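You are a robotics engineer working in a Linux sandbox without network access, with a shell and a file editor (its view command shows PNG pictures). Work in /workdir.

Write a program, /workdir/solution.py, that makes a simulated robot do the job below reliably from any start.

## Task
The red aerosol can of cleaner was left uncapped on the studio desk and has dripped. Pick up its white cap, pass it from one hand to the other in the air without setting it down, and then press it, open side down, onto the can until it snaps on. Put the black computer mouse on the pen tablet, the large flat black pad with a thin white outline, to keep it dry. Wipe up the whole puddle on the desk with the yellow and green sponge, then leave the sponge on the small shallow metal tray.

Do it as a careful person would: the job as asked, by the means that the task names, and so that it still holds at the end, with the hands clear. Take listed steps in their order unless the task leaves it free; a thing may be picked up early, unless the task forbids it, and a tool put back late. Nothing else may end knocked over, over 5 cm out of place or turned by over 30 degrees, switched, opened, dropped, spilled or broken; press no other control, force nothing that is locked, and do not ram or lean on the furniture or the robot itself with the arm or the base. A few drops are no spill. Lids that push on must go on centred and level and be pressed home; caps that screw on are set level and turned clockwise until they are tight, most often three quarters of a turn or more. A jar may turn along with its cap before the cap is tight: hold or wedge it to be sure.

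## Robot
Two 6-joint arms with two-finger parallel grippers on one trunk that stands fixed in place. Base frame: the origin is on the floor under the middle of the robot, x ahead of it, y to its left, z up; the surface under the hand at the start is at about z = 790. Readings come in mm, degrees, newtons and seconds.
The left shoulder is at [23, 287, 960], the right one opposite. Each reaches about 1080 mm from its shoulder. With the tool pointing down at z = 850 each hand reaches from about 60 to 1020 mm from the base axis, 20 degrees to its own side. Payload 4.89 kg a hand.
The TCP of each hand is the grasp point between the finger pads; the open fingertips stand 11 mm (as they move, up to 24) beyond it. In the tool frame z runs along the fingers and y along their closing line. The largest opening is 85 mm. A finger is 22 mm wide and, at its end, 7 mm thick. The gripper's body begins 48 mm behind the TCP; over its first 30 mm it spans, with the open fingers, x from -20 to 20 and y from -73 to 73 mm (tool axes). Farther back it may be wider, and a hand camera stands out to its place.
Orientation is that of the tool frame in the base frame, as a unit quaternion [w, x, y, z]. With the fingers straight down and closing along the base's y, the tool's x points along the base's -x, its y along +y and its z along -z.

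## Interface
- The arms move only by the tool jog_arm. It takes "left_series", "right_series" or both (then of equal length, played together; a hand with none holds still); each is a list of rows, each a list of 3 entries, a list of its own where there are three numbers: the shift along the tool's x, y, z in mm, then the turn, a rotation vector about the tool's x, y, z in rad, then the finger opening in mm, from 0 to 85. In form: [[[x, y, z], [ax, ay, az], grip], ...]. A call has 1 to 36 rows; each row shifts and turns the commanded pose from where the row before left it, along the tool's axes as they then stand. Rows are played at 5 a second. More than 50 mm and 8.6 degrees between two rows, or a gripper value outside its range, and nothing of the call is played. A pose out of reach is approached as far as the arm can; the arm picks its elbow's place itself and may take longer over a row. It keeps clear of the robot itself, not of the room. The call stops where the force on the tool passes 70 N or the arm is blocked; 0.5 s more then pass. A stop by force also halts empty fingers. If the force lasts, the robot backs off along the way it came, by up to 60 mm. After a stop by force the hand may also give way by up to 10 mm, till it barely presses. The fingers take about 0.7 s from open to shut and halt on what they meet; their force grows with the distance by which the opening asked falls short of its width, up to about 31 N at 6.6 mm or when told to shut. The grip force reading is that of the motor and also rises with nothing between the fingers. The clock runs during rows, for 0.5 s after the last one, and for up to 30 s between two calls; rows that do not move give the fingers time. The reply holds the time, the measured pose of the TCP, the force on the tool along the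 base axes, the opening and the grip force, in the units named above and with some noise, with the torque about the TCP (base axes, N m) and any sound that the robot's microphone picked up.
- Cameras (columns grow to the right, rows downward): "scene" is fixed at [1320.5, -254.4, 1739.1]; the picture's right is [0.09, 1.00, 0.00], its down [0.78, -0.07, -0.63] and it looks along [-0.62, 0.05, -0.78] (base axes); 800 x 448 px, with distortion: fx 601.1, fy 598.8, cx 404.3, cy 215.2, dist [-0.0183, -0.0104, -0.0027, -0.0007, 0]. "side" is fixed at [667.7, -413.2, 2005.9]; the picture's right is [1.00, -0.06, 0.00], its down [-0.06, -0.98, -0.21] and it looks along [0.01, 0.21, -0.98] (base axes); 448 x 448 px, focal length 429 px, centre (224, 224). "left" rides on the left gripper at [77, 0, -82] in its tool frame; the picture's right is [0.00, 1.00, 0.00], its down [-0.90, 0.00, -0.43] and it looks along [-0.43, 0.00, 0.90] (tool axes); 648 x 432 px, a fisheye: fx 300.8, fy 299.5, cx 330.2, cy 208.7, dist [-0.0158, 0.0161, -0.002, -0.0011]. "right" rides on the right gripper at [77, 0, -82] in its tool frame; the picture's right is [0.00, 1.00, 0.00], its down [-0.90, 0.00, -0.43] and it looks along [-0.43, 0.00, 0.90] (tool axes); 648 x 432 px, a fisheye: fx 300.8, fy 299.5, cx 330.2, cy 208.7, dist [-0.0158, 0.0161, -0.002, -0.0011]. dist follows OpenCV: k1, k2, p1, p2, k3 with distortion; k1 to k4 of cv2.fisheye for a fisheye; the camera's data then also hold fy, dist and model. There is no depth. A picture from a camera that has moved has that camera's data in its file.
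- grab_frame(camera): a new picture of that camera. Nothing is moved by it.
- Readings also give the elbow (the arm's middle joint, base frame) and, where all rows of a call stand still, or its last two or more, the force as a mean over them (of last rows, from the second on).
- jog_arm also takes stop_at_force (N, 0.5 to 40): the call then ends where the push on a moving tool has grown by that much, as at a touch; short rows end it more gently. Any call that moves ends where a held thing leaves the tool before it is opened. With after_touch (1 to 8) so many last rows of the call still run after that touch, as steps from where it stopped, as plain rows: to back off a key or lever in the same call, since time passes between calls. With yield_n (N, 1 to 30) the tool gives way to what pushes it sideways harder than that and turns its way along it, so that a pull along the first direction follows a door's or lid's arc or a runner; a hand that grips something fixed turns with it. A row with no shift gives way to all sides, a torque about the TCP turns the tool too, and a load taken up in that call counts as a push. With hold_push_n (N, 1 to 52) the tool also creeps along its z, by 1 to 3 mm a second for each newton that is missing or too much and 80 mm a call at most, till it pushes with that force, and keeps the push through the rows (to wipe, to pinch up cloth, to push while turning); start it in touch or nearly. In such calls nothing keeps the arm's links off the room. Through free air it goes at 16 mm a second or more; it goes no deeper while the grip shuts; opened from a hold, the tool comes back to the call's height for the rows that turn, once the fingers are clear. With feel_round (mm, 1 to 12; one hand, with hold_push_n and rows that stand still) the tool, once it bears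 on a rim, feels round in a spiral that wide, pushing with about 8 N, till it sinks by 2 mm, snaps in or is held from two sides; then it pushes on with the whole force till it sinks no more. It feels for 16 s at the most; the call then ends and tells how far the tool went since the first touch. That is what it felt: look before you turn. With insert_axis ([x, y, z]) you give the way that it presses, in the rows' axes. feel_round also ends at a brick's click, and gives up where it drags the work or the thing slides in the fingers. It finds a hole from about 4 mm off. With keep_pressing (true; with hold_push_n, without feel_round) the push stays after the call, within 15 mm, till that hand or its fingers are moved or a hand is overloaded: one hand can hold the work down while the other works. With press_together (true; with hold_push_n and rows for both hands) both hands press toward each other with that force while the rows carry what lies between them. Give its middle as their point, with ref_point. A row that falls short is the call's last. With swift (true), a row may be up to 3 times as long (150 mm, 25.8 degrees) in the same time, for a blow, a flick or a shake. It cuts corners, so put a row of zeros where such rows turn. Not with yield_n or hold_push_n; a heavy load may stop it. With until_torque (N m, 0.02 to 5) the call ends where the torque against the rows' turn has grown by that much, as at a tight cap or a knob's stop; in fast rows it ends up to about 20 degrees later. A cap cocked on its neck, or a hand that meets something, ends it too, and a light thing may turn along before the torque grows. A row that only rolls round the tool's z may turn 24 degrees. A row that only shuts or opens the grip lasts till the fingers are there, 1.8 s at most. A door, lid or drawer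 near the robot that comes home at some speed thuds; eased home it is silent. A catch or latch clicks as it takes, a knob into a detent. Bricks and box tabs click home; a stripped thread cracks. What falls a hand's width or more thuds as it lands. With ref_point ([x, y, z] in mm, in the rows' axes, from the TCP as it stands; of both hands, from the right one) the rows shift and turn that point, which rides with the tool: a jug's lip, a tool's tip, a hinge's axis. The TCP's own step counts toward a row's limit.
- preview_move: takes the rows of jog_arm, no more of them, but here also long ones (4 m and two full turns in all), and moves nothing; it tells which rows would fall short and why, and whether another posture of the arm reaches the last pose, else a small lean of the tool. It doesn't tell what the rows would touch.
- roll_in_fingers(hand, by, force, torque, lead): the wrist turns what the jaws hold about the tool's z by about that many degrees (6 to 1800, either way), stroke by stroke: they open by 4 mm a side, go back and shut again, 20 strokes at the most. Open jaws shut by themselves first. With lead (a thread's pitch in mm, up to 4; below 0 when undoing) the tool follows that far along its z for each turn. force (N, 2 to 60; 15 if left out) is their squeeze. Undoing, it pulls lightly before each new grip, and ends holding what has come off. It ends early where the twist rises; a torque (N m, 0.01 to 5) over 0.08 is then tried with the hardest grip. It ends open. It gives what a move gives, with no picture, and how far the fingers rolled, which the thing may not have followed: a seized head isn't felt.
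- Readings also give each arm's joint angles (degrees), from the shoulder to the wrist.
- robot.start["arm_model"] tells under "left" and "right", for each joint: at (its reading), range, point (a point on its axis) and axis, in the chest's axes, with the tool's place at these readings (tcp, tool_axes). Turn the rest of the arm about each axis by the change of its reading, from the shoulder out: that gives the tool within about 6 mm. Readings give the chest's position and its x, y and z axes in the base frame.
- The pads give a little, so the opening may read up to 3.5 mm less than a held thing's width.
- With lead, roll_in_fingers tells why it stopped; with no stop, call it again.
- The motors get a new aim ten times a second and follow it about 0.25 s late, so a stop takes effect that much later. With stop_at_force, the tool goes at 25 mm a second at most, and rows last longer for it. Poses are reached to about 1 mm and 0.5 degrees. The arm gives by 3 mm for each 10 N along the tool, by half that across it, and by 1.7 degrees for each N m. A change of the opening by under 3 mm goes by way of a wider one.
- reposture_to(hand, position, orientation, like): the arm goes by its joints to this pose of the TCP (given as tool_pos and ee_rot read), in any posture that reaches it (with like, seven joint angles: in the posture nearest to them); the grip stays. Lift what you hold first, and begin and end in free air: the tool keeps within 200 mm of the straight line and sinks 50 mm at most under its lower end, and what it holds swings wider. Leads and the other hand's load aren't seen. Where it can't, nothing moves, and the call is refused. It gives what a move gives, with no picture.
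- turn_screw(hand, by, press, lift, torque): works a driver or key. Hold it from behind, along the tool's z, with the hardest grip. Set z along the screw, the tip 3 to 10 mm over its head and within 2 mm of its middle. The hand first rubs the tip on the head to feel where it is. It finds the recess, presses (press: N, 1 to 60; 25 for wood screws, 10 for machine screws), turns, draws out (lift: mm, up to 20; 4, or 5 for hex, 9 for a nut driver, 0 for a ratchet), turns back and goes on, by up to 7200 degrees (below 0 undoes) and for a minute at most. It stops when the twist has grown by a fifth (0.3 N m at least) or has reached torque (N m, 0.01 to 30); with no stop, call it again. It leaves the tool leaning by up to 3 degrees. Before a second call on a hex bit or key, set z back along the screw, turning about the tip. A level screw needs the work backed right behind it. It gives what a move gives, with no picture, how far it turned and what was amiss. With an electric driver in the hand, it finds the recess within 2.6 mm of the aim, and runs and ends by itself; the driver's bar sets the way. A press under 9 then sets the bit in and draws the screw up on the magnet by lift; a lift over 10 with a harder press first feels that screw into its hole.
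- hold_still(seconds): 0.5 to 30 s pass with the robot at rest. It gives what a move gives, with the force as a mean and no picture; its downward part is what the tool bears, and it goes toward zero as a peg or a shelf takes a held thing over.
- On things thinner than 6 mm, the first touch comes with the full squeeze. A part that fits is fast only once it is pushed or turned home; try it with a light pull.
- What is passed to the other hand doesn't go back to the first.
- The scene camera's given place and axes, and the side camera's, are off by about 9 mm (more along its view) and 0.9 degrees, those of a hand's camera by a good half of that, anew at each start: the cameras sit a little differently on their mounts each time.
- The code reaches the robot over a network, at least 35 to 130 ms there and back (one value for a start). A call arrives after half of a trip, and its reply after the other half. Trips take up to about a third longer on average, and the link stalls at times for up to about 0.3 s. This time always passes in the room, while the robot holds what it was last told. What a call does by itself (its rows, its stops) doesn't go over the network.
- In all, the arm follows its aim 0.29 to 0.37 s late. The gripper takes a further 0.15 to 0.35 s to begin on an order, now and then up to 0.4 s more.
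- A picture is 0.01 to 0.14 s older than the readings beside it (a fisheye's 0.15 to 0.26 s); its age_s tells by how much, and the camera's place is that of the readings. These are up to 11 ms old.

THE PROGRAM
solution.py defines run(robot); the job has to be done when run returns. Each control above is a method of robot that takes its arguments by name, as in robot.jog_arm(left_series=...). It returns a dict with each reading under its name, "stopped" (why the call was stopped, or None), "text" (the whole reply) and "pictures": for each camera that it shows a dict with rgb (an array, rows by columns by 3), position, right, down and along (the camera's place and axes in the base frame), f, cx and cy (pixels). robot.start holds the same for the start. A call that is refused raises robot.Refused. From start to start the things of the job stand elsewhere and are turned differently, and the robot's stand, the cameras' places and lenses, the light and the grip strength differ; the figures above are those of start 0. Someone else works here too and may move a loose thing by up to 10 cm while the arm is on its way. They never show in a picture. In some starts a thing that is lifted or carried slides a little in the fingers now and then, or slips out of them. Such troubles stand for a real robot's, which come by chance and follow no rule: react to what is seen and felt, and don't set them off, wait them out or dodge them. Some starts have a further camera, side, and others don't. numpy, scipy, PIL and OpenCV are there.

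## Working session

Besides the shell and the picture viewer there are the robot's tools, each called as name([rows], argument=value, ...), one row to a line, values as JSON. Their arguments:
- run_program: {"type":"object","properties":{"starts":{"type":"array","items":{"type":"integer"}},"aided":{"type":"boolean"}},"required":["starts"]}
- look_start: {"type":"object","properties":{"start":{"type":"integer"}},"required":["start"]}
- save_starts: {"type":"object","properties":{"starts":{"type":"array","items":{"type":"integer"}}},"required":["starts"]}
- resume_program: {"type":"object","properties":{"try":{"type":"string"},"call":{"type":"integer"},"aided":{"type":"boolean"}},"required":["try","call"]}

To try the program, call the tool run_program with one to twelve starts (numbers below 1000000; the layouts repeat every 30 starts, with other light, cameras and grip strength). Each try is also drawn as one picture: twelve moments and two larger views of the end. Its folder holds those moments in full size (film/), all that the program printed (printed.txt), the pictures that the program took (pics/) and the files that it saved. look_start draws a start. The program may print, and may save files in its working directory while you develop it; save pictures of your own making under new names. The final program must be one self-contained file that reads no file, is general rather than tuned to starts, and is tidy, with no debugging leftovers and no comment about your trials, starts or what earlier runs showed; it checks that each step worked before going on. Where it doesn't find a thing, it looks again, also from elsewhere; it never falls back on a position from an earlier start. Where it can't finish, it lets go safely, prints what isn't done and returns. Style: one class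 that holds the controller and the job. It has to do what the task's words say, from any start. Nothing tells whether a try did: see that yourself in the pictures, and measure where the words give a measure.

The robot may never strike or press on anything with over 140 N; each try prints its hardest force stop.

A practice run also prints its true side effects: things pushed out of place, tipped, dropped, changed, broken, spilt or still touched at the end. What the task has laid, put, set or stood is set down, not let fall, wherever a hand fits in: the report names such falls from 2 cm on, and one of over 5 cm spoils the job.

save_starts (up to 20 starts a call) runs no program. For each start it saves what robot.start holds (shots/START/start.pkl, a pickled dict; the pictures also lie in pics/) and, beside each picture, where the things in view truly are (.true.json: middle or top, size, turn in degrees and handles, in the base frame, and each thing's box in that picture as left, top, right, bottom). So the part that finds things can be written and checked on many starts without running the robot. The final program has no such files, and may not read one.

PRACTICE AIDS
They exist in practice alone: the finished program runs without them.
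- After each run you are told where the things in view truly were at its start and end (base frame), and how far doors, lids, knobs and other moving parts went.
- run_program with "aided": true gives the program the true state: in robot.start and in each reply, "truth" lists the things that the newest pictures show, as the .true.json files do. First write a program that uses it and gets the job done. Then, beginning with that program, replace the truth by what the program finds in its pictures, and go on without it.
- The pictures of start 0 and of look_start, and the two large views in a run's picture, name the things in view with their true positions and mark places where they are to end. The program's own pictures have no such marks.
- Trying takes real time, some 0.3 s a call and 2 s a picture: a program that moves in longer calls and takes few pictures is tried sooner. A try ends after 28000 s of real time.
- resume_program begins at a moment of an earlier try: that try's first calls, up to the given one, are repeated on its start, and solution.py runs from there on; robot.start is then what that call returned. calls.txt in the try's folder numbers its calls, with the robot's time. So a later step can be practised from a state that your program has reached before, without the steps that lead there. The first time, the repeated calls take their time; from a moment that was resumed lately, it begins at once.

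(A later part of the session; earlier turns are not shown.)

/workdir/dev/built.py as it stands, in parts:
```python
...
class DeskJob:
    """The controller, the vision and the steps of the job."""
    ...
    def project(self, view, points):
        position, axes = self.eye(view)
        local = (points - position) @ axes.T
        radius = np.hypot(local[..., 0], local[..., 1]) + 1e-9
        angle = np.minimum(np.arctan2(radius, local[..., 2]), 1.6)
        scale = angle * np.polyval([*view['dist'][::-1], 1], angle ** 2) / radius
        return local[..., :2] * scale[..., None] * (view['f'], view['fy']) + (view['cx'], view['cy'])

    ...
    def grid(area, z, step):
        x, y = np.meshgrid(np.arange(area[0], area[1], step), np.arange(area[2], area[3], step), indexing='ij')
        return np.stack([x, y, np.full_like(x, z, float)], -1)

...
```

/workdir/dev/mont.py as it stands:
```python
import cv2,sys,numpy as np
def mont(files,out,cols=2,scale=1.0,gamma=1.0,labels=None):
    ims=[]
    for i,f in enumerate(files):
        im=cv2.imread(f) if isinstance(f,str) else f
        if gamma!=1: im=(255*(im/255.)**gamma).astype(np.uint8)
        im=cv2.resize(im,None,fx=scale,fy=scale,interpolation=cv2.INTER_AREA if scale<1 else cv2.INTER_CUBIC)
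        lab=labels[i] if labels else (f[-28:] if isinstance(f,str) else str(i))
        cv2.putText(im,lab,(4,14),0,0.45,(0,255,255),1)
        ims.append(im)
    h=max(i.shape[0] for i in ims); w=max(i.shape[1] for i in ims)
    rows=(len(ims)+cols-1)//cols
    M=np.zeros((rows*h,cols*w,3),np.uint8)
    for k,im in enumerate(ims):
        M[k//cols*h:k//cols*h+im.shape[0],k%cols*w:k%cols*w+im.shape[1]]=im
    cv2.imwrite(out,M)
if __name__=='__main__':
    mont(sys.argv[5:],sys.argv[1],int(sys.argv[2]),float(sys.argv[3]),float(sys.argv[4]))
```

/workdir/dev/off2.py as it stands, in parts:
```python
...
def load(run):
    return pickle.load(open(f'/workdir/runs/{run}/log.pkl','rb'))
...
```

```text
truly, at the end (base frame, mm): lid middle [656.0, -106.0, 980.0], turned -102.0 degrees; oven cleaner can middle [656.0, -106.0, 887.0], turned -171.0 degrees; computer mouse middle [750.0, -390.0, 819.0], turned 115.0 degrees; pen tablet middle [740.0, -390.0, 794.0], turned -87.0 degrees; bench sponge middle [501.0, -383.0, 820.0]; parts tray middle [500.0, -385.0, 797.0], turned -81.0 degrees; stage piano f sharp three key middle [477.0, 434.0, 736.0], turned to -0.0 degrees (shut 0.0, open 3.0); stage piano g sharp three key middle [477.0, 408.0, 736.0], turned to -0.0 degrees (shut 0.0, open 3.0); wrist rest middle [615.0, 580.0, 798.0], turned -89.0 degrees; stage piano d sharp three key middle [477.0, 476.0, 736.0], turned to -0.0 degrees (shut 0.0, open 3.0); stage piano a sharp three key middle [477.0, 381.0, 736.0], turned to -0.0 degrees (shut 0.0, open 3.0); stage piano c sharp three key middle [477.0, 504.0, 736.0], turned to -0.0 degrees (shut 0.0, open 3.0); stage piano g three key middle [440.0, 420.0, 728.0], turned to -0.0 degrees (shut 0.0, open 3.0);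 stage piano f three key middle [440.0, 446.0, 728.0], turned to -0.0 degrees (shut 0.0, open 3.0); stage piano e three key middle [441.0, 465.0, 728.0], turned to -0.0 degrees (shut 0.0, open 3.0); stage piano a three key middle [440.0, 395.0, 728.0], turned to -0.0 degrees (shut 0.0, open 3.0)
truly, parts that move: stage piano d sharp five key turns from 0 (shut) to 3 (open) degrees: -0 at the start, -0 to -0 on the way, -0 at the end; stage piano c sharp five key turns from 0 (shut) to 3 (open) degrees: -0 at the start, -0 to -0 on the way, -0 at the end; stage piano f sharp five key turns from 0 (shut) to 3 (open) degrees: -0 at the start, -0 to -0 on the way, -0 at the end; stage piano g sharp five key turns from 0 (shut) to 3 (open) degrees: -0 at the start, -0 to -0 on the way, -0 at the end; stage piano a sharp four key turns from 0 (shut) to 3 (open) degrees: -0 at the start, -0 to -0 on the way, -0 at the end; stage piano a sharp five key turns from 0 (shut) to 3 (open) degrees: -0 at the start, -0 to -0 on the way, -0 at the end; stage piano g sharp four key turns from 0 (shut) to 3 (open) degrees: -0 at the start, -0 to -0 on the way, -0 at the end; stage piano e five key turns from 0 (shut) to 3 (open) degrees: -0 at the start, -0 to -0 on the way, -0 at the end
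  20.2 s: the can is at [ 658. -106.]
  20.2 s: the tablet is at [ 751. -389.]
  20.2 s: the tray is at [ 501. -384.]
  20.2 s: the cap is at [581. -80.]
  20.2 s: the mouse is at [536. 264.]
  20.2 s: the sponge is at [711.  16.]
  76.0 s: the cap is passed from the left hand to the right
  95.1 s: the cap has snapped on
  99.2 s: done: press the cap onto the can
 163.7 s: the mouse is set down at [ 750. -391.]
 172.3 s: done: put the mouse on the tablet
 270.4 s: done: wipe up the puddle
 295.7 s: the sponge is set down at [ 501. -385.]
 313.1 s: done: put the sponge on the tray
The job is done.

start 143: the program ran to its end; ended at 337 s after 124 calls; force stops 0; side effects: none; picture: runs/035_start143/film.png
truly, at the start (base frame, mm): lid middle [580.0, -80.0, 816.0], turned -90.0 degrees; oven cleaner can middle [738.0, -78.0, 887.0], turned -177.0 degrees; computer mouse middle [556.0, 230.0, 811.0], turned -179.0 degrees; pen tablet middle [740.0, -390.0, 794.0], turned -87.0 degrees; bench sponge middle [716.0, 71.0, 806.0]; parts tray middle [506.0, -473.0, 797.0], turned -62.0 degrees; clip launcher tap button middle [903.0, -452.0, 833.0], slid to -0.0 (shut 0.0, open 2.0); clip launcher track six pan knob middle [904.0, -382.0, 839.0], turned to 135.0 degrees (shut 0.0, open 270.0); clip launcher track five pan knob middle [902.0, -350.0, 839.0], turned to 135.0 degrees (shut 0.0, open 270.0); clip launcher scene button middle [906.0, -512.0, 833.0], slid to -0.0 (shut 0.0, open 2.0); clip launcher track four pan knob middle [901.0, -318.0, 839.0], turned to 135.0 degrees (shut 0.0, open 270.0); clip launcher track three pan knob middle [899.0, -286.0, 839.0], turned to 135.0 degrees (shut 0.0, open 270.0); clip launcher stop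 all button middle [909.0, -572.0, 833.0], slid to -0.0 (shut 0.0, open 2.0); clip launcher track two pan knob middle [897.0, -254.0, 839.0], turned to 135.0 degrees (shut 0.0, open 270.0); clip launcher track one pan knob middle [896.0, -222.0, 839.0], turned to 135.0 degrees (shut 0.0, open 270.0); clip launcher track eight clip one button middle [978.0, -443.0, 832.0], slid to -0.0 (shut 0.0, open 2.0)
truly, at the end (base frame, mm): lid middle [738.0, -81.0, 980.0], turned -76.0 degrees; oven cleaner can middle [738.0, -81.0, 887.0], turned -177.0 degrees; computer mouse middle [751.0, -389.0, 819.0], turned 120.0 degrees; pen tablet middle [740.0, -390.0, 794.0], turned -87.0 degrees; bench sponge middle [507.0, -473.0, 820.0]; parts tray middle [506.0, -473.0, 797.0], turned -62.0 degrees; stage piano f sharp three key middle [477.0, 434.0, 736.0], turned to -0.0 degrees (shut 0.0, open 3.0); stage piano g sharp three key middle [477.0, 408.0, 736.0], turned to -0.0 degrees (shut 0.0, open 3.0); wrist rest middle [615.0, 580.0, 798.0], turned -89.0 degrees; stage piano d sharp three key middle [477.0, 476.0, 736.0], turned to -0.0 degrees (shut 0.0, open 3.0); stage piano a sharp three key middle [477.0, 381.0, 736.0], turned to -0.0 degrees (shut 0.0, open 3.0); stage piano g three key middle [440.0, 420.0, 728.0], turned to -0.0 degrees (shut 0.0, open 3.0); stage piano c sharp three key middle [477.0, 504.0, 736.0], turned to -0.0 degrees (shut 0.0, open 3.0); stage piano f three key middle [440.0, 446.0, 728.0], turned to -0.0 degrees (shut 0.0, open 3.0); stage piano e three key middle [441.0, 465.0, 728.0], turned to -0.0 degrees (shut 0.0, open 3.0); stage piano a three key middle [440.0, 395.0, 728.0], turned to -0.0 degrees (shut 0.0, open 3.0)
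truly, parts that move: clip launcher tap button slides from 0 (shut) to 2 (open) mm: -0 at the start, -0 to -0 on the way, -0 at the end; clip launcher track six pan knob turns from 0 (shut) to 270 (open) degrees: 135 at the start, 135 to 135 on the way, 135 at the end; clip launcher track five pan knob turns from 0 (shut) to 270 (open) degrees: 135 at the start, 135 to 135 on the way, 135 at the end; clip launcher scene button slides from 0 (shut) to 2 (open) mm: -0 at the start, -0 to -0 on the way, -0 at the end; clip launcher track four pan knob turns from 0 (shut) to 270 (open) degrees: 135 at the start, 135 to 135 on the way, 135 at the end; clip launcher track three pan knob turns from 0 (shut) to 270 (open) degrees: 135 at the start, 135 to 135 on the way, 135 at the end; clip launcher stop all button slides from 0 (shut) to 2 (open) mm: -0 at the start, -0 to -0 on the way, -0 at the end; clip launcher track two pan knob turns from 0 (shut) to 270 (open) degrees: 135 at the start, 135 to 135 on the way, 135 at the end
  21.1 s: the can is at [739. -79.]
  21.1 s: the tablet is at [ 750. -391.]
  21.1 s: the tray is at [ 506. -473.]
  21.1 s: the cap is at [580. -80.]
  21.1 s: the mouse is at [556. 230.]
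  21.1 s: the sponge is at [717.  71.]
  79.2 s: the cap is passed from the left hand to the right
  98.7 s: the cap has snapped on
 102.8 s: done: press the cap onto the can
 152.8 s: the mouse has shifted in the fingers or touched something
 155.7 s: the mouse is set down at [ 574. -253.]
 159.8 s: the mouse is now at [ 587. -225.]
 195.3 s: the mouse is set down at [ 750. -390.]
 204.8 s: done: put the mouse on the tablet
 295.5 s: done: wipe up the puddle
 324.9 s: the sponge is set down at [ 507. -473.]
 334.1 s: done: put the sponge on the tray
The job is done.

start 144: the program ran to its end; ended at 337 s after 126 calls; force stops 0; side effects: none; picture: runs/035_start144/film.png
truly, at the start (base frame, mm): lid middle [580.0, -80.0, 816.0], turned -90.0 degrees; oven cleaner can middle [756.0, -125.0, 887.0], turned -108.0 degrees; computer mouse middle [719.0, 272.0, 811.0], turned -19.0 degrees; pen tablet middle [688.0, -588.0, 794.0], turned 90.0 degrees; bench sponge middle [733.0, 37.0, 806.0]; parts tray middle [510.0, -401.0, 797.0], turned 29.0 degrees; clip launcher track five pan knob middle [902.0, -350.0, 839.0], turned to 135.0 degrees (shut 0.0, open 270.0); clip launcher track four pan knob middle [901.0, -318.0, 839.0], turned to 135.0 degrees (shut 0.0, open 270.0); clip launcher track six pan knob middle [904.0, -382.0, 839.0], turned to 135.0 degrees (shut 0.0, open 270.0); clip launcher track three pan knob middle [899.0, -286.0, 839.0], turned to 135.0 degrees (shut 0.0, open 270.0); clip launcher track two pan knob middle [897.0, -254.0, 839.0], turned to 135.0 degrees (shut 0.0, open 270.0); clip launcher tap button middle [903.0, -452.0, 833.0], slid to -0.0 (shut 0.0, open 2.0); clip launcher track one pan knob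 middle [896.0, -222.0, 839.0], turned to 135.0 degrees (shut 0.0, open 270.0); clip launcher scene button middle [906.0, -512.0, 833.0], slid to -0.0 (shut 0.0, open 2.0); stage piano a sharp seven key middle [477.0, -279.0, 736.0], turned to -0.0 degrees (shut 0.0, open 3.0); stage piano g sharp seven key middle [477.0, -253.0, 736.0], turned to -0.0 degrees (shut 0.0, open 3.0)
truly, at the end (base frame, mm): lid middle [755.0, -127.0, 980.0], turned -83.0 degrees; oven cleaner can middle [755.0, -127.0, 887.0], turned -108.0 degrees; computer mouse middle [675.0, -589.0, 819.0], turned -30.0 degrees; pen tablet middle [688.0, -588.0, 794.0], turned 90.0 degrees; bench sponge middle [510.0, -401.0, 820.0]; parts tray middle [510.0, -401.0, 797.0], turned 29.0 degrees; stage piano f sharp three key middle [477.0, 434.0, 736.0], turned to -0.0 degrees (shut 0.0, open 3.0); stage piano g sharp three key middle [477.0, 408.0, 736.0], turned to -0.0 degrees (shut 0.0, open 3.0); wrist rest middle [615.0, 580.0, 798.0], turned -89.0 degrees; stage piano d sharp three key middle [477.0, 476.0, 736.0], turned to -0.0 degrees (shut 0.0, open 3.0); stage piano a sharp three key middle [477.0, 381.0, 736.0], turned to -0.0 degrees (shut 0.0, open 3.0); stage piano g three key middle [440.0, 420.0, 728.0], turned to -0.0 degrees (shut 0.0, open 3.0); stage piano c sharp three key middle [477.0, 504.0, 736.0], turned to -0.0 degrees (shut 0.0, open 3.0); stage piano f three key middle [440.0, 446.0, 728.0], turned to -0.0 degrees (shut 0.0, open 3.0); stage piano e three key middle [441.0, 465.0, 728.0], turned to -0.0 degrees (shut 0.0, open 3.0); stage piano a three key middle [440.0, 395.0, 728.0], turned to -0.0 degrees (shut 0.0, open 3.0)
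truly, parts that move: clip launcher track five pan knob turns from 0 (shut) to 270 (open) degrees: 135 at the start, 135 to 135 on the way, 135 at the end; clip launcher track four pan knob turns from 0 (shut) to 270 (open) degrees: 135 at the start, 135 to 135 on the way, 135 at the end; clip launcher track six pan knob turns from 0 (shut) to 270 (open) degrees: 135 at the start, 135 to 135 on the way, 135 at the end; clip launcher track three pan knob turns from 0 (shut) to 270 (open) degrees: 135 at the start, 135 to 135 on the way, 135 at the end; clip launcher track two pan knob turns from 0 (shut) to 270 (open) degrees: 135 at the start, 135 to 135 on the way, 135 at the end; clip launcher tap button slides from 0 (shut) to 2 (open) mm: -0 at the start, -0 to -0 on the way, -0 at the end; clip launcher track one pan knob turns from 0 (shut) to 270 (open) degrees: 135 at the start, 135 to 135 on the way, 135 at the end; clip launcher scene button slides from 0 (shut) to 2 (open) mm: -0 at the start, -0 to -0 on the way, -0 at the end
  20.6 s: the can is at [ 755. -126.]
  20.6 s: the tablet is at [ 676. -589.]
  20.6 s: the tray is at [ 510. -402.]
  20.6 s: the cap is at [580. -81.]
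  20.6 s: the mouse is at [719. 271.]
  20.6 s: the sponge is at [733.  36.]
  79.0 s: the cap is passed from the left hand to the right
  98.3 s: the cap has snapped on
 102.5 s: done: press the cap onto the can
 177.4 s: the mouse is set down at [ 676. -588.]
 187.8 s: done: put the mouse on the tablet
 227.1 s: the sponge is drawn into the open
 300.5 s: done: wipe up the puddle
 322.3 s: the sponge is set down at [ 509. -401.]
 330.8 s: done: put the sponge on the tray
The job is done.

start 145: the program ran to its end; ended at 375 s after 134 calls; force stops 0; side effects: none; picture: runs/035_start145/film.png
truly, at the start (base frame, mm): lid middle [530.0, -80.0, 816.0], turned -90.0 degrees; oven cleaner can middle [623.0, -84.0, 887.0], turned 117.0 degrees; computer mouse middle [565.0, 223.0, 811.0], turned -114.0 degrees; pen tablet middle [690.0, -390.0, 794.0], turned -87.0 degrees; bench sponge middle [689.0, 85.0, 806.0]; parts tray middle [493.0, -184.0, 797.0], turned -103.0 degrees; workstation c five key middle [829.0, 226.0, 854.0], turned to -0.0 degrees (shut 0.0, open 3.0); workstation d five key middle [829.0, 200.0, 854.0], turned to -0.0 degrees (shut 0.0, open 3.0); workstation b four key middle [828.0, 245.0, 854.0], turned to -0.0 degrees (shut 0.0, open 3.0); workstation e five key middle [829.0, 174.0, 854.0], turned to -0.0 degrees (shut 0.0, open 3.0); workstation a four key middle [827.0, 270.0, 854.0], turned to -0.0 degrees (shut 0.0, open 3.0); workstation f five key middle [828.0, 155.0, 854.0], turned to -0.0 degrees (shut 0.0, open 3.0); workstation g five key middle [827.0, 130.0, 854.0], turned to -0.0 degrees (shut 0.0, open 3.0); workstation g four key middle [827.0, 295.0, 854.0], turned to -0.0 degrees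 (shut 0.0, open 3.0); workstation a five key middle [827.0, 105.0, 854.0], turned to -0.0 degrees (shut 0.0, open 3.0); workstation f four key middle [828.0, 320.0, 854.0], turned to -0.0 degrees (shut 0.0, open 3.0)
truly, at the end (base frame, mm): lid middle [623.0, -86.0, 980.0], turned -99.0 degrees; oven cleaner can middle [623.0, -86.0, 887.0], turned 117.0 degrees; computer mouse middle [700.0, -388.0, 819.0], turned -117.0 degrees; pen tablet middle [690.0, -390.0, 794.0], turned -87.0 degrees; bench sponge middle [493.0, -184.0, 820.0]; parts tray middle [493.0, -184.0, 797.0], turned -103.0 degrees; wrist rest middle [565.0, 580.0, 798.0], turned -89.0 degrees; stage piano f sharp three key middle [427.0, 434.0, 736.0], turned to -0.0 degrees (shut 0.0, open 3.0); stage piano g sharp three key middle [427.0, 408.0, 736.0], turned to -0.0 degrees (shut 0.0, open 3.0); stage piano d sharp three key middle [427.0, 476.0, 736.0], turned to -0.0 degrees (shut 0.0, open 3.0); stage piano a sharp three key middle [427.0, 381.0, 736.0], turned to -0.0 degrees (shut 0.0, open 3.0); stage piano c sharp three key middle [427.0, 504.0, 736.0], turned to -0.0 degrees (shut 0.0, open 3.0); stage piano c sharp four key middle [427.0, 339.0, 736.0], turned to -0.0 degrees (shut 0.0, open 3.0); stage piano g three key middle [390.0, 420.0, 728.0], turned to -0.0 degrees (shut 0.0, open 3.0); stage piano f three key middle [390.0, 446.0, 728.0], turned to -0.0 degrees (shut 0.0, open 3.0); stage piano e three key middle [391.0, 465.0, 728.0], turned to -0.0 degrees (shut 0.0, open 3.0)
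truly, parts that move: workstation c five key turns from 0 (shut) to 3 (open) degrees: -0 at the start, -0 to -0 on the way, -0 at the end; workstation d five key turns from 0 (shut) to 3 (open) degrees: -0 at the start, -0 to -0 on the way, -0 at the end; workstation b four key turns from 0 (shut) to 3 (open) degrees: -0 at the start, -0 to -0 on the way, -0 at the end; workstation e five key turns from 0 (shut) to 3 (open) degrees: -0 at the start, -0 to -0 on the way, -0 at the end; workstation a four key turns from 0 (shut) to 3 (open) degrees: -0 at the start, -0 to -0 on the way, -0 at the end; workstation f five key turns from 0 (shut) to 3 (open) degrees: -0 at the start, -0 to -0 on the way, -0 at the end; workstation g five key turns from 0 (shut) to 3 (open) degrees: -0 at the start, -0 to -0 on the way, -0 at the end; workstation g four key turns from 0 (shut) to 3 (open) degrees: -0 at the start, -0 to -0 on the way, -0 at the end
  21.1 s: the can is at [623. -83.]
  21.1 s: the tablet is at [ 700. -389.]
  21.1 s: the tray is at [ 494. -183.]
  21.1 s: the cap is at [530. -79.]
  21.1 s: the mouse is at [565. 223.]
  21.1 s: the sponge is at [689.  86.]
  80.0 s: the cap is passed from the left hand to the right
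  99.7 s: the cap has snapped on
 103.8 s: done: press the cap onto the can
 152.4 s: the mouse has shifted in the fingers or touched something
 154.7 s: the mouse is set down at [501. -64.]
 197.1 s: the mouse is set down at [ 700. -387.]
 206.5 s: done: put the mouse on the tablet
 248.1 s: the sponge is drawn into the open
 325.9 s: done: wipe up the puddle
 350.5 s: the sponge is set down at [ 493. -184.]
 368.5 s: done: put the sponge on the tray
The job is done.

start 147: the program ran to its end; ended at 320 s after 112 calls; force stops 0; side effects: none; picture: runs/035_start147/film.png
truly, at the start (base frame, mm): lid middle [580.0, -80.0, 816.0], turned -90.0 degrees; oven cleaner can middle [681.0, -105.0, 887.0], turned -73.0 degrees; computer mouse middle [722.0, 227.0, 811.0], turned -92.0 degrees; pen tablet middle [644.0, -605.0, 794.0], turned -85.0 degrees; bench sponge middle [567.0, 213.0, 806.0]; parts tray middle [695.0, -309.0, 797.0], turned 7.0 degrees; stage piano f sharp five key middle [477.0, 104.0, 736.0], turned to -0.0 degrees (shut 0.0, open 3.0); stage piano d sharp five key middle [477.0, 146.0, 736.0], turned to -0.0 degrees (shut 0.0, open 3.0); stage piano g sharp five key middle [477.0, 77.0, 736.0], turned to -0.0 degrees (shut 0.0, open 3.0); stage piano c sharp five key middle [477.0, 174.0, 736.0], turned to -0.0 degrees (shut 0.0, open 3.0); stage piano a sharp five key middle [477.0, 51.0, 736.0], turned to -0.0 degrees (shut 0.0, open 3.0); stage piano a sharp four key middle [477.0, 216.0, 736.0], turned to -0.0 degrees (shut 0.0, open 3.0); stage piano c sharp six key middle [477.0, 9.0, 736.0], turned to -0.0 degrees (shut 0.0, open 3.0); stage piano f five key middle [440.0, 115.0, 728.0], turned to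 -0.0 degrees (shut 0.0, open 3.0); stage piano e five key middle [441.0, 134.0, 728.0], turned to -0.0 degrees (shut 0.0, open 3.0); stage piano g five key middle [439.0, 90.0, 728.0], turned to -0.0 degrees (shut 0.0, open 3.0)
truly, at the end (base frame, mm): lid middle [681.0, -105.0, 980.0], turned -103.0 degrees; oven cleaner can middle [681.0, -105.0, 887.0], turned -73.0 degrees; computer mouse middle [652.0, -605.0, 819.0], turned -91.0 degrees; pen tablet middle [644.0, -605.0, 794.0], turned -85.0 degrees; bench sponge middle [695.0, -308.0, 820.0]; parts tray middle [695.0, -309.0, 797.0], turned 7.0 degrees; stage piano f sharp three key middle [477.0, 434.0, 736.0], turned to -0.0 degrees (shut 0.0, open 3.0); stage piano g sharp three key middle [477.0, 408.0, 736.0], turned to -0.0 degrees (shut 0.0, open 3.0); wrist rest middle [615.0, 580.0, 798.0], turned -89.0 degrees; stage piano a sharp three key middle [477.0, 381.0, 736.0], turned to -0.0 degrees (shut 0.0, open 3.0); stage piano d sharp three key middle [477.0, 476.0, 736.0], turned to -0.0 degrees (shut 0.0, open 3.0); stage piano g three key middle [440.0, 420.0, 728.0], turned to -0.0 degrees (shut 0.0, open 3.0); stage piano f three key middle [440.0, 446.0, 728.0], turned to -0.0 degrees (shut 0.0, open 3.0); stage piano c sharp three key middle [477.0, 504.0, 736.0], turned to -0.0 degrees (shut 0.0, open 3.0); stage piano a three key middle [440.0, 395.0, 728.0], turned to -0.0 degrees (shut 0.0, open 3.0); stage piano e three key middle [441.0, 465.0, 728.0], turned to -0.0 degrees (shut 0.0, open 3.0)
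truly, parts that move: stage piano f sharp five key turns from 0 (shut) to 3 (open) degrees: -0 at the start, -0 to -0 on the way, -0 at the end; stage piano d sharp five key turns from 0 (shut) to 3 (open) degrees: -0 at the start, -0 to -0 on the way, -0 at the end; stage piano g sharp five key turns from 0 (shut) to 3 (open) degrees: -0 at the start, -0 to -0 on the way, -0 at the end; stage piano c sharp five key turns from 0 (shut) to 3 (open) degrees: -0 at the start, -0 to -0 on the way, -0 at the end; stage piano a sharp five key turns from 0 (shut) to 3 (open) degrees: -0 at the start, -0 to -0 on the way, -0 at the end; stage piano a sharp four key turns from 0 (shut) to 3 (open) degrees: -0 at the start, -0 to -0 on the way, -0 at the end; stage piano c sharp six key turns from 0 (shut) to 3 (open) degrees: -0 at the start, -0 to -0 on the way, -0 at the end; stage piano f five key turns from 0 (shut) to 3 (open) degrees: -0 at the start, -0 to -0 on the way, -0 at the end
  20.9 s: the can is at [ 681. -105.]
  20.9 s: the tablet is at [ 653. -605.]
  20.9 s: the tray is at [ 695. -309.]
  20.9 s: the cap is at [580. -80.]
  20.9 s: the mouse is at [723. 227.]
  20.9 s: the sponge is at [568. 213.]
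  79.2 s: the cap is passed from the left hand to the right
 103.7 s: the cap has snapped on
 107.8 s: done: press the cap onto the can
 181.8 s: the mouse is set down at [ 652. -605.]
 192.0 s: done: put the mouse on the tablet
 280.8 s: done: wipe up the puddle
 304.8 s: the sponge is set down at [ 694. -309.]
 314.1 s: done: put the sponge on the tray
The job is done.

start 148: the program ran to its end; ended at 327 s after 119 calls; force stops 0; side effects: none; picture: runs/035_start148/film.png
truly, at the start (base frame, mm): lid middle [630.0, -80.0, 816.0], turned -90.0 degrees; oven cleaner can middle [719.0, -126.0, 887.0], turned 22.0 degrees; computer mouse middle [586.0, 258.0, 811.0], turned 67.0 degrees; pen tablet middle [676.0, -546.0, 794.0], turned -92.0 degrees; bench sponge middle [745.0, 28.0, 806.0]; parts tray middle [556.0, -250.0, 797.0], turned -76.0 degrees; stage piano a sharp seven key middle [527.0, -279.0, 736.0], turned to -0.0 degrees (shut 0.0, open 3.0); stage piano c eight key middle [500.0, -312.0, 728.0], turned to -0.0 degrees (shut 0.0, open 3.0); stage piano g sharp seven key middle [527.0, -253.0, 736.0], turned to -0.0 degrees (shut 0.0, open 3.0); stage piano b seven key middle [490.0, -291.0, 728.0], turned to -0.0 degrees (shut 0.0, open 3.0); stage piano a seven key middle [489.0, -266.0, 728.0], turned to -0.0 degrees (shut 0.0, open 3.0); stage piano f sharp seven key middle [527.0, -227.0, 736.0], turned to -0.0 degrees (shut 0.0, open 3.0); stage piano g seven key middle [489.0, -240.0, 728.0], turned to -0.0 degrees (shut 0.0, open 3.0); stage piano f seven key middle [490.0, -215.0, 728.0], turned to -0.0 degrees (shut 0.0, open 3.0); stage piano d sharp seven key middle [527.0, -184.0, 736.0], turned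 to -0.0 degrees (shut 0.0, open 3.0); stage piano e seven key middle [491.0, -196.0, 728.0], turned to -0.0 degrees (shut 0.0, open 3.0)
truly, at the end (base frame, mm): lid middle [719.0, -125.0, 980.0], turned -86.0 degrees; oven cleaner can middle [719.0, -125.0, 887.0], turned 21.0 degrees; computer mouse middle [689.0, -546.0, 819.0], turned 61.0 degrees; pen tablet middle [676.0, -546.0, 794.0], turned -92.0 degrees; bench sponge middle [557.0, -247.0, 820.0]; parts tray middle [556.0, -250.0, 797.0], turned -76.0 degrees; stage piano f sharp three key middle [527.0, 434.0, 736.0], turned to -0.0 degrees (shut 0.0, open 3.0); stage piano g sharp three key middle [527.0, 408.0, 736.0], turned to -0.0 degrees (shut 0.0, open 3.0); stage piano g three key middle [490.0, 420.0, 728.0], turned to -0.0 degrees (shut 0.0, open 3.0); stage piano f three key middle [490.0, 446.0, 728.0], turned to -0.0 degrees (shut 0.0, open 3.0); stage piano d sharp three key middle [527.0, 476.0, 736.0], turned to -0.0 degrees (shut 0.0, open 3.0); stage piano a sharp three key middle [527.0, 381.0, 736.0], turned to -0.0 degrees (shut 0.0, open 3.0); stage piano a three key middle [490.0, 395.0, 728.0], turned to -0.0 degrees (shut 0.0, open 3.0); stage piano e three key middle [491.0, 465.0, 728.0], turned to -0.0 degrees (shut 0.0, open 3.0); stage piano b three key middle [490.0, 370.0, 728.0], turned to -0.0 degrees (shut 0.0, open 3.0); stage piano d three key middle [492.0, 490.0, 728.0], turned to -0.0 degrees (shut 0.0, open 3.0)
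truly, parts that move: stage piano a sharp seven key turns from 0 (shut) to 3 (open) degrees: -0 at the start, -0 to -0 on the way, -0 at the end; stage piano c eight key turns from 0 (shut) to 3 (open) degrees: -0 at the start, -0 to -0 on the way, -0 at the end; stage piano g sharp seven key turns from 0 (shut) to 3 (open) degrees: -0 at the start, -0 to -0 on the way, -0 at the end; stage piano b seven key turns from 0 (shut) to 3 (open) degrees: -0 at the start, -0 to -0 on the way, -0 at the end; stage piano a seven key turns from 0 (shut) to 3 (open) degrees: -0 at the start, -0 to -0 on the way, -0 at the end; stage piano f sharp seven key turns from 0 (shut) to 3 (open) degrees: -0 at the start, -0 to -0 on the way, -0 at the end; stage piano g seven key turns from 0 (shut) to 3 (open) degrees: -0 at the start, -0 to -0 on the way, -0 at the end; stage piano f seven key turns from 0 (shut) to 3 (open) degrees: -0 at the start, -0 to -0 on the way, -0 at the end
  22.3 s: the can is at [ 719. -126.]
  22.3 s: the tablet is at [ 686. -546.]
  22.3 s: the tray is at [ 557. -250.]
  22.3 s: the cap is at [631. -80.]
  22.3 s: the mouse is at [587. 258.]
  22.3 s: the sponge is at [746.  28.]
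  78.4 s: the cap is passed from the left hand to the right
 102.0 s: the cap has snapped on
 106.3 s: done: press the cap onto the can
 178.9 s: the mouse is set down at [ 689. -546.]
 188.7 s: done: put the mouse on the tablet
 277.8 s: done: wipe up the puddle
 303.4 s: the sponge is set down at [ 557. -249.]
 321.3 s: done: put the sponge on the tray
The job is done.

start 149: the program ran to its end; ended at 406 s after 140 calls; force stops 0; side effects: none; picture: runs/035_start149/film.png
truly, at the start (base frame, mm): lid middle [580.0, -80.0, 816.0], turned -90.0 degrees; oven cleaner can middle [688.0, -83.0, 887.0], turned 132.0 degrees; computer mouse middle [729.0, 207.0, 811.0], turned 93.0 degrees; pen tablet middle [664.0, -596.0, 794.0], turned 78.0 degrees; bench sponge middle [737.0, 29.0, 806.0]; parts tray middle [769.0, -239.0, 797.0], turned -41.0 degrees; clip launcher tap button middle [903.0, -452.0, 833.0], slid to -0.0 (shut 0.0, open 2.0); clip launcher scene button middle [906.0, -512.0, 833.0], slid to -0.0 (shut 0.0, open 2.0); clip launcher track six pan knob middle [904.0, -382.0, 839.0], turned to 135.0 degrees (shut 0.0, open 270.0); clip launcher track five pan knob middle [902.0, -350.0, 839.0], turned to 135.0 degrees (shut 0.0, open 270.0); clip launcher stop all button middle [909.0, -572.0, 833.0], slid to -0.0 (shut 0.0, open 2.0); clip launcher track four pan knob middle [901.0, -318.0, 839.0], turned to 135.0 degrees (shut 0.0, open 270.0); clip launcher track three pan knob middle [899.0, -286.0, 839.0], turned to 135.0 degrees (shut 0.0, open 270.0); stage piano d sharp five key middle [477.0, 146.0, 736.0], turned to -0.0 degrees (shut 0.0, open 3.0); stage piano f sharp five key middle [477.0, 104.0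, 736.0], turned to -0.0 degrees (shut 0.0, open 3.0); stage piano g sharp five key middle [477.0, 77.0, 736.0], turned to -0.0 degrees (shut 0.0, open 3.0)
truly, at the end (base frame, mm): lid middle [688.0, -86.0, 980.0], turned -112.0 degrees; oven cleaner can middle [688.0, -86.0, 887.0], turned 131.0 degrees; computer mouse middle [656.0, -594.0, 819.0], turned 88.0 degrees; pen tablet middle [664.0, -596.0, 794.0], turned 78.0 degrees; bench sponge middle [769.0, -239.0, 820.0]; parts tray middle [769.0, -239.0, 797.0], turned -41.0 degrees; stage piano f sharp three key middle [477.0, 434.0, 736.0], turned to -0.0 degrees (shut 0.0, open 3.0); stage piano g sharp three key middle [477.0, 408.0, 736.0], turned to -0.0 degrees (shut 0.0, open 3.0); wrist rest middle [615.0, 580.0, 798.0], turned -89.0 degrees; stage piano d sharp three key middle [477.0, 476.0, 736.0], turned to -0.0 degrees (shut 0.0, open 3.0); stage piano a sharp three key middle [477.0, 381.0, 736.0], turned to -0.0 degrees (shut 0.0, open 3.0); stage piano c sharp three key middle [477.0, 504.0, 736.0], turned to -0.0 degrees (shut 0.0, open 3.0); stage piano g three key middle [440.0, 420.0, 728.0], turned to -0.0 degrees (shut 0.0, open 3.0); stage piano f three key middle [440.0, 446.0, 728.0], turned to -0.0 degrees (shut 0.0, open 3.0); stage piano e three key middle [441.0, 465.0, 728.0], turned to -0.0 degrees (shut 0.0, open 3.0); stage piano a three key middle [440.0, 395.0, 728.0], turned to -0.0 degrees (shut 0.0, open 3.0)
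truly, parts that move: clip launcher tap button slides from 0 (shut) to 2 (open) mm: -0 at the start, -0 to -0 on the way, -0 at the end; clip launcher scene button slides from 0 (shut) to 2 (open) mm: -0 at the start, -0 to -0 on the way, -0 at the end; clip launcher track six pan knob turns from 0 (shut) to 270 (open) degrees: 135 at the start, 135 to 135 on the way, 135 at the end; clip launcher track five pan knob turns from 0 (shut) to 270 (open) degrees: 135 at the start, 135 to 135 on the way, 135 at the end; clip launcher stop all button slides from 0 (shut) to 2 (open) mm: -0 at the start, -0 to -0 on the way, -0 at the end; clip launcher track four pan knob turns from 0 (shut) to 270 (open) degrees: 135 at the start, 135 to 135 on the way, 135 at the end; clip launcher track three pan knob turns from 0 (shut) to 270 (open) degrees: 135 at the start, 135 to 135 on the way, 135 at the end; stage piano d sharp five key turns from 0 (shut) to 3 (open) degrees: -0 at the start, -0 to -0 on the way, -0 at the end
  21.2 s: the can is at [688. -83.]
  21.2 s: the tablet is at [ 653. -594.]
  21.2 s: the tray is at [ 769. -240.]
  21.2 s: the cap is at [581. -80.]
  21.2 s: the mouse is at [729. 207.]
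  21.2 s: the sponge is at [738.  29.]
  78.8 s: the cap is passed from the left hand to the right
 103.4 s: the cap has snapped on
 107.6 s: done: press the cap onto the can
 181.1 s: the mouse is set down at [ 652. -594.]
 191.2 s: done: put the mouse on the tablet
 230.7 s: the sponge is drawn into the open
 317.8 s: done: wipe up the puddle
 336.3 s: the sponge is set down at [ 560. -110.]
 388.1 s: the sponge is set down at [ 770. -239.]
 399.8 s: done: put the sponge on the tray
The job is done.

start 150: the program ran to its end; ended at 358 s after 131 calls; force stops 0; side effects: none; picture: runs/035_start150/film.png
truly, at the start (base frame, mm): lid middle [630.0, -130.0, 816.0], turned -90.0 degrees; oven cleaner can middle [773.0, -84.0, 887.0], turned -177.0 degrees; computer mouse middle [572.0, 170.0, 811.0], turned 3.0 degrees; pen tablet middle [790.0, -440.0, 794.0], turned -87.0 degrees; bench sponge middle [771.0, 183.0, 806.0]; parts tray middle [590.0, -433.0, 797.0], turned -71.0 degrees; stage piano f sharp seven key middle [527.0, -277.0, 736.0], turned to -0.0 degrees (shut 0.0, open 3.0); stage piano g sharp seven key middle [527.0, -303.0, 736.0], turned to -0.0 degrees (shut 0.0, open 3.0); stage piano d sharp seven key middle [527.0, -234.0, 736.0], turned to -0.0 degrees (shut 0.0, open 3.0); stage piano a sharp seven key middle [527.0, -329.0, 736.0], turned to -0.0 degrees (shut 0.0, open 3.0); stage piano c sharp seven key middle [527.0, -206.0, 736.0], turned to -0.0 degrees (shut 0.0, open 3.0); stage piano f seven key middle [490.0, -265.0, 728.0], turned to -0.0 degrees (shut 0.0, open 3.0); stage piano g seven key middle [489.0, -290.0, 728.0], turned to -0.0 degrees (shut 0.0, open 3.0); stage piano e seven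 key middle [491.0, -246.0, 728.0], turned to -0.0 degrees (shut 0.0, open 3.0); stage piano a seven key middle [489.0, -316.0, 728.0], turned to -0.0 degrees (shut 0.0, open 3.0); stage piano d seven key middle [492.0, -220.0, 728.0], turned to -0.0 degrees (shut 0.0, open 3.0)
truly, at the end (base frame, mm): lid middle [773.0, -84.0, 980.0], turned -84.0 degrees; oven cleaner can middle [773.0, -84.0, 887.0], turned -177.0 degrees; computer mouse middle [799.0, -439.0, 819.0], turned -61.0 degrees; pen tablet middle [790.0, -440.0, 794.0], turned -87.0 degrees; bench sponge middle [590.0, -431.0, 820.0]; parts tray middle [590.0, -433.0, 797.0], turned -71.0 degrees; stage piano d sharp three key middle [527.0, 426.0, 736.0], turned to -0.0 degrees (shut 0.0, open 3.0); stage piano c sharp three key middle [527.0, 454.0, 736.0], turned to -0.0 degrees (shut 0.0, open 3.0); stage piano d three key middle [492.0, 440.0, 728.0], turned to -0.0 degrees (shut 0.0, open 3.0); stage piano e three key middle [491.0, 415.0, 728.0], turned to -0.0 degrees (shut 0.0, open 3.0); stage piano f sharp three key middle [527.0, 384.0, 736.0], turned to -0.0 degrees (shut 0.0, open 3.0); stage piano f three key middle [490.0, 396.0, 728.0], turned to -0.0 degrees (shut 0.0, open 3.0); wrist rest middle [665.0, 530.0, 798.0], turned -89.0 degrees; stage piano c three key middle [491.0, 466.0, 728.0], turned to -0.0 degrees (shut 0.0, open 3.0); stage piano a sharp two key middle [527.0, 497.0, 736.0], turned to -0.0 degrees (shut 0.0, open 3.0); stage piano b two key middle [490.0, 485.0, 728.0], turned to -0.0 degrees (shut 0.0, open 3.0)
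truly, parts that move: stage piano f sharp seven key turns from 0 (shut) to 3 (open) degrees: -0 at the start, -0 to -0 on the way, -0 at the end; stage piano g sharp seven key turns from 0 (shut) to 3 (open) degrees: -0 at the start, -0 to -0 on the way, -0 at the end; stage piano d sharp seven key turns from 0 (shut) to 3 (open) degrees: -0 at the start, -0 to -0 on the way, -0 at the end; stage piano a sharp seven key turns from 0 (shut) to 3 (open) degrees: -0 at the start, -0 to -0 on the way, -0 at the end; stage piano c sharp seven key turns from 0 (shut) to 3 (open) degrees: -0 at the start, -0 to -0 on the way, -0 at the end; stage piano f seven key turns from 0 (shut) to 3 (open) degrees: -0 at the start, -0 to -0 on the way, -0 at the end; stage piano g seven key turns from 0 (shut) to 3 (open) degrees: -0 at the start, -0 to -0 on the way, -0 at the end; stage piano e seven key turns from 0 (shut) to 3 (open) degrees: -0 at the start, -0 to -0 on the way, -0 at the end
  21.2 s: the can is at [773. -84.]
  21.2 s: the tablet is at [ 799. -439.]
  21.2 s: the tray is at [ 590. -432.]
  21.2 s: the cap is at [ 630. -130.]
  21.2 s: the mouse is at [572. 170.]
  21.2 s: the sponge is at [771. 183.]
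  77.6 s: the cap is passed from the left hand to the right
  99.3 s: the cap has snapped on
 103.4 s: done: press the cap onto the can
 164.3 s: the mouse is set down at [ 799. -439.]
 173.2 s: done: put the mouse on the tablet
 278.0 s: done: wipe up the puddle
 297.2 s: the sponge is set down at [ 609. -161.]
 345.3 s: the sponge is set down at [ 590. -432.]
 354.9 s: done: put the sponge on the tray
The job is done.
```

```bash
cd /workdir; cat dev/t_dry.py; python3 dev/t_dry.py $(cd runs; ls -d 035_*); python3 -c "
from PIL import Image; print(Image.open('dev/m1.png').size)"
```

```text
# top views of the desk before and after wiping, from the pictures of self-contained runs
import sys,glob,json,re,os; sys.path.insert(0,'/workdir/dev')
import numpy as np, cv2, built
from mont import mont
class R: start=None
j=built.DeskJob(R)
def view(f):
    c=json.load(open(f[:-4]+'.json')); hand=f[:-4].split('_')[-1]
    v=dict(c,hand=hand,position=np.array(c['position']),axes=np.array([c[k] for k in('right','down','along')]),bgr=cv2.imread(f))
    return v
def top(v,area):
    g=j.grid(area,790.,1.25); p=j.project(v,g).astype(np.float32)
    im=cv2.remap(v['bgr'],p,None,cv2.INTER_CUBIC).astype(np.float32)
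    m=np.median(im.reshape(-1,3),0); im=np.clip((im+8)/(m+8),0,3)
    return np.clip(110*im**1.3,0,255).astype(np.uint8)
ims=[];labs=[]
for run in sys.argv[1:]:
    d=f'/workdir/runs/{run}/'
    pics=sorted([f for f in glob.glob(d+'pics/*.png') if not os.path.basename(f).startswith('000')],key=lambda f:int(os.path.basename(f).split('_')[0]))
    ts=[float(l.split()[1]) for l in open(d+'calls.txt') if 'grab_frame' in l]
    txt=open(d+'printed.txt').read()
    m=re.search(r'([\d.]+) s: done: wipe',txt) or re.search(r'([\d.]+) s: the desk is not',txt)
    if not m: continue
    t=float(m.group(1)); k=max(i for i,x in enumerate(ts) if x<t+0.3)
    cap=[float(x) for x in re.search(r'cap is at \[(.*?)\]',txt).group(1).split()]
    area=(cap[0]-90,cap[0]+140,cap[1]+10,cap[1]+370)
    for i,l in((4,'before'),(k,'after')):
        ims.append(top(view(pics[i]),area)); labs.append(run[-3:]+' '+l)
mont(ims,'/workdir/dev/m1.png',4,1.0,1.0,labs)
(1152, 920)
```

View /workdir/dev/m1.png

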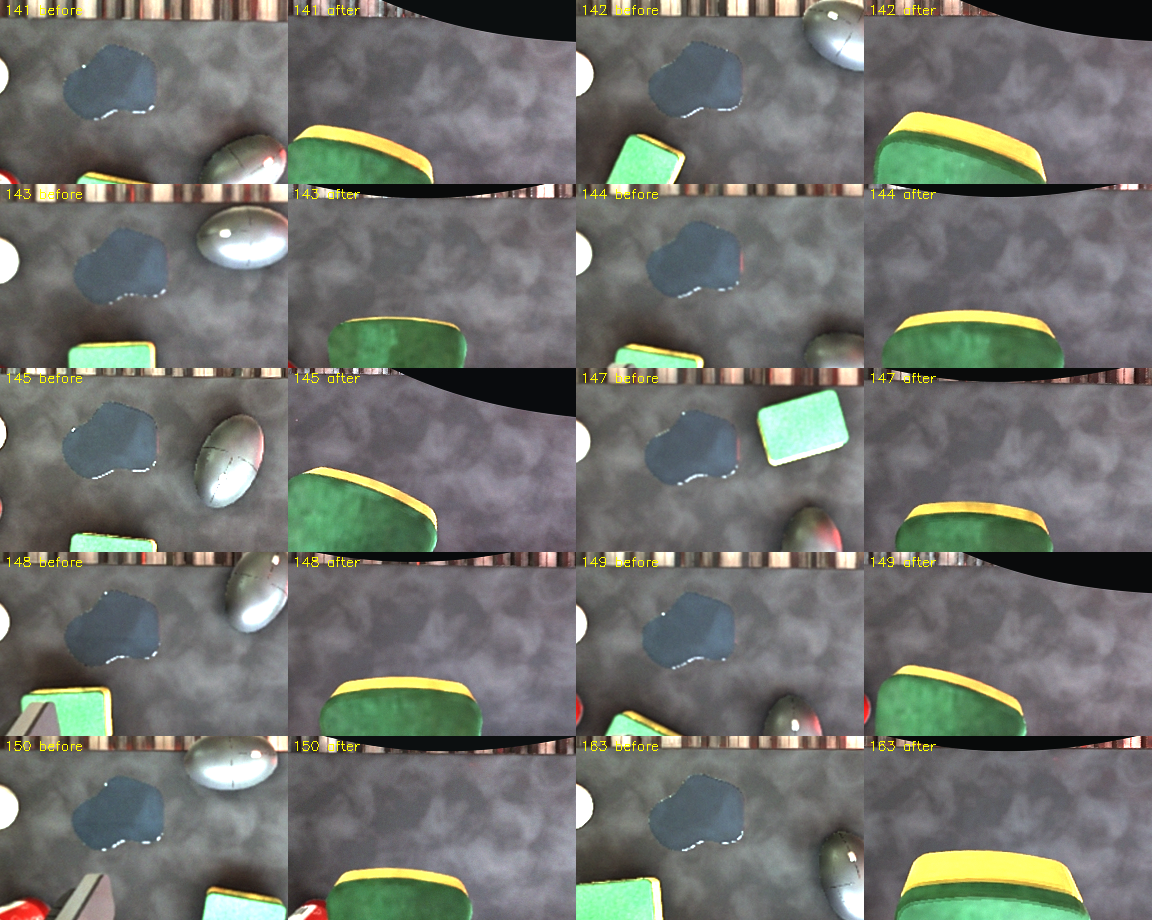

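```bash
cd /workdir; cat > dev/t_dry2.py <<'END'
import sys,glob,json,re,os; sys.path.insert(0,'/workdir/dev')
import numpy as np, cv2, built
from mont import mont
class R: start=None
j=built.DeskJob(R)
def view(f):
    c=json.load(open(f[:-4]+'.json')); hand=f[:-4].split('_')[-1]
    return dict(c,hand=hand,position=np.array(c['position']),axes=np.array([c[k] for k in('right','down','along')]),bgr=cv2.imread(f))
def top(v,area):
    g=j.grid(area,790.,0.9); p=j.project(v,g).astype(np.float32)
    im=cv2.remap(v['bgr'],p,None,cv2.INTER_CUBIC).astype(np.float32)
    m=np.median(im.reshape(-1,3),0); im=np.clip((im+8)/(m+8),0,3)
    return np.clip(110*im**1.3,0,255).astype(np.uint8)
ims=[];labs=[]
for run in sys.argv[1:]:
    d=f'/workdir/runs/{run}/'
    pics=sorted([f for f in glob.glob(d+'pics/*.png') if not os.path.basename(f).startswith('000')],key=lambda f:int(os.path.basename(f).split('_')[0]))
    ts=[float(l.split()[1]) for l in open(d+'calls.txt') if 'grab_frame' in l]
    txt=open(d+'printed.txt').read()
    t=float(re.search(r'([\d.]+) s: done: wipe',txt).group(1)); k=max(i for i,x in enumerate(ts) if x<t+0.3)
    cap=[float(x) for x in re.search(r'cap is at \[(.*?)\]',txt).group(1).split()]
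    area=(cap[0]-90,cap[0]+180,cap[1]-20,cap[1]+330)
    for i in range(k-4,k+1):
        if ts[i]>t-75 : ims.append(top(view(pics[i]),area)); labs.append(run[-3:]+f' t={ts[i]:.0f}')
mont(ims,'/workdir/dev/m1.png',3,1.0,1.0,labs)
END
python3 dev/t_dry2.py 035_start163 035_start145
```

```text
(no output)
```

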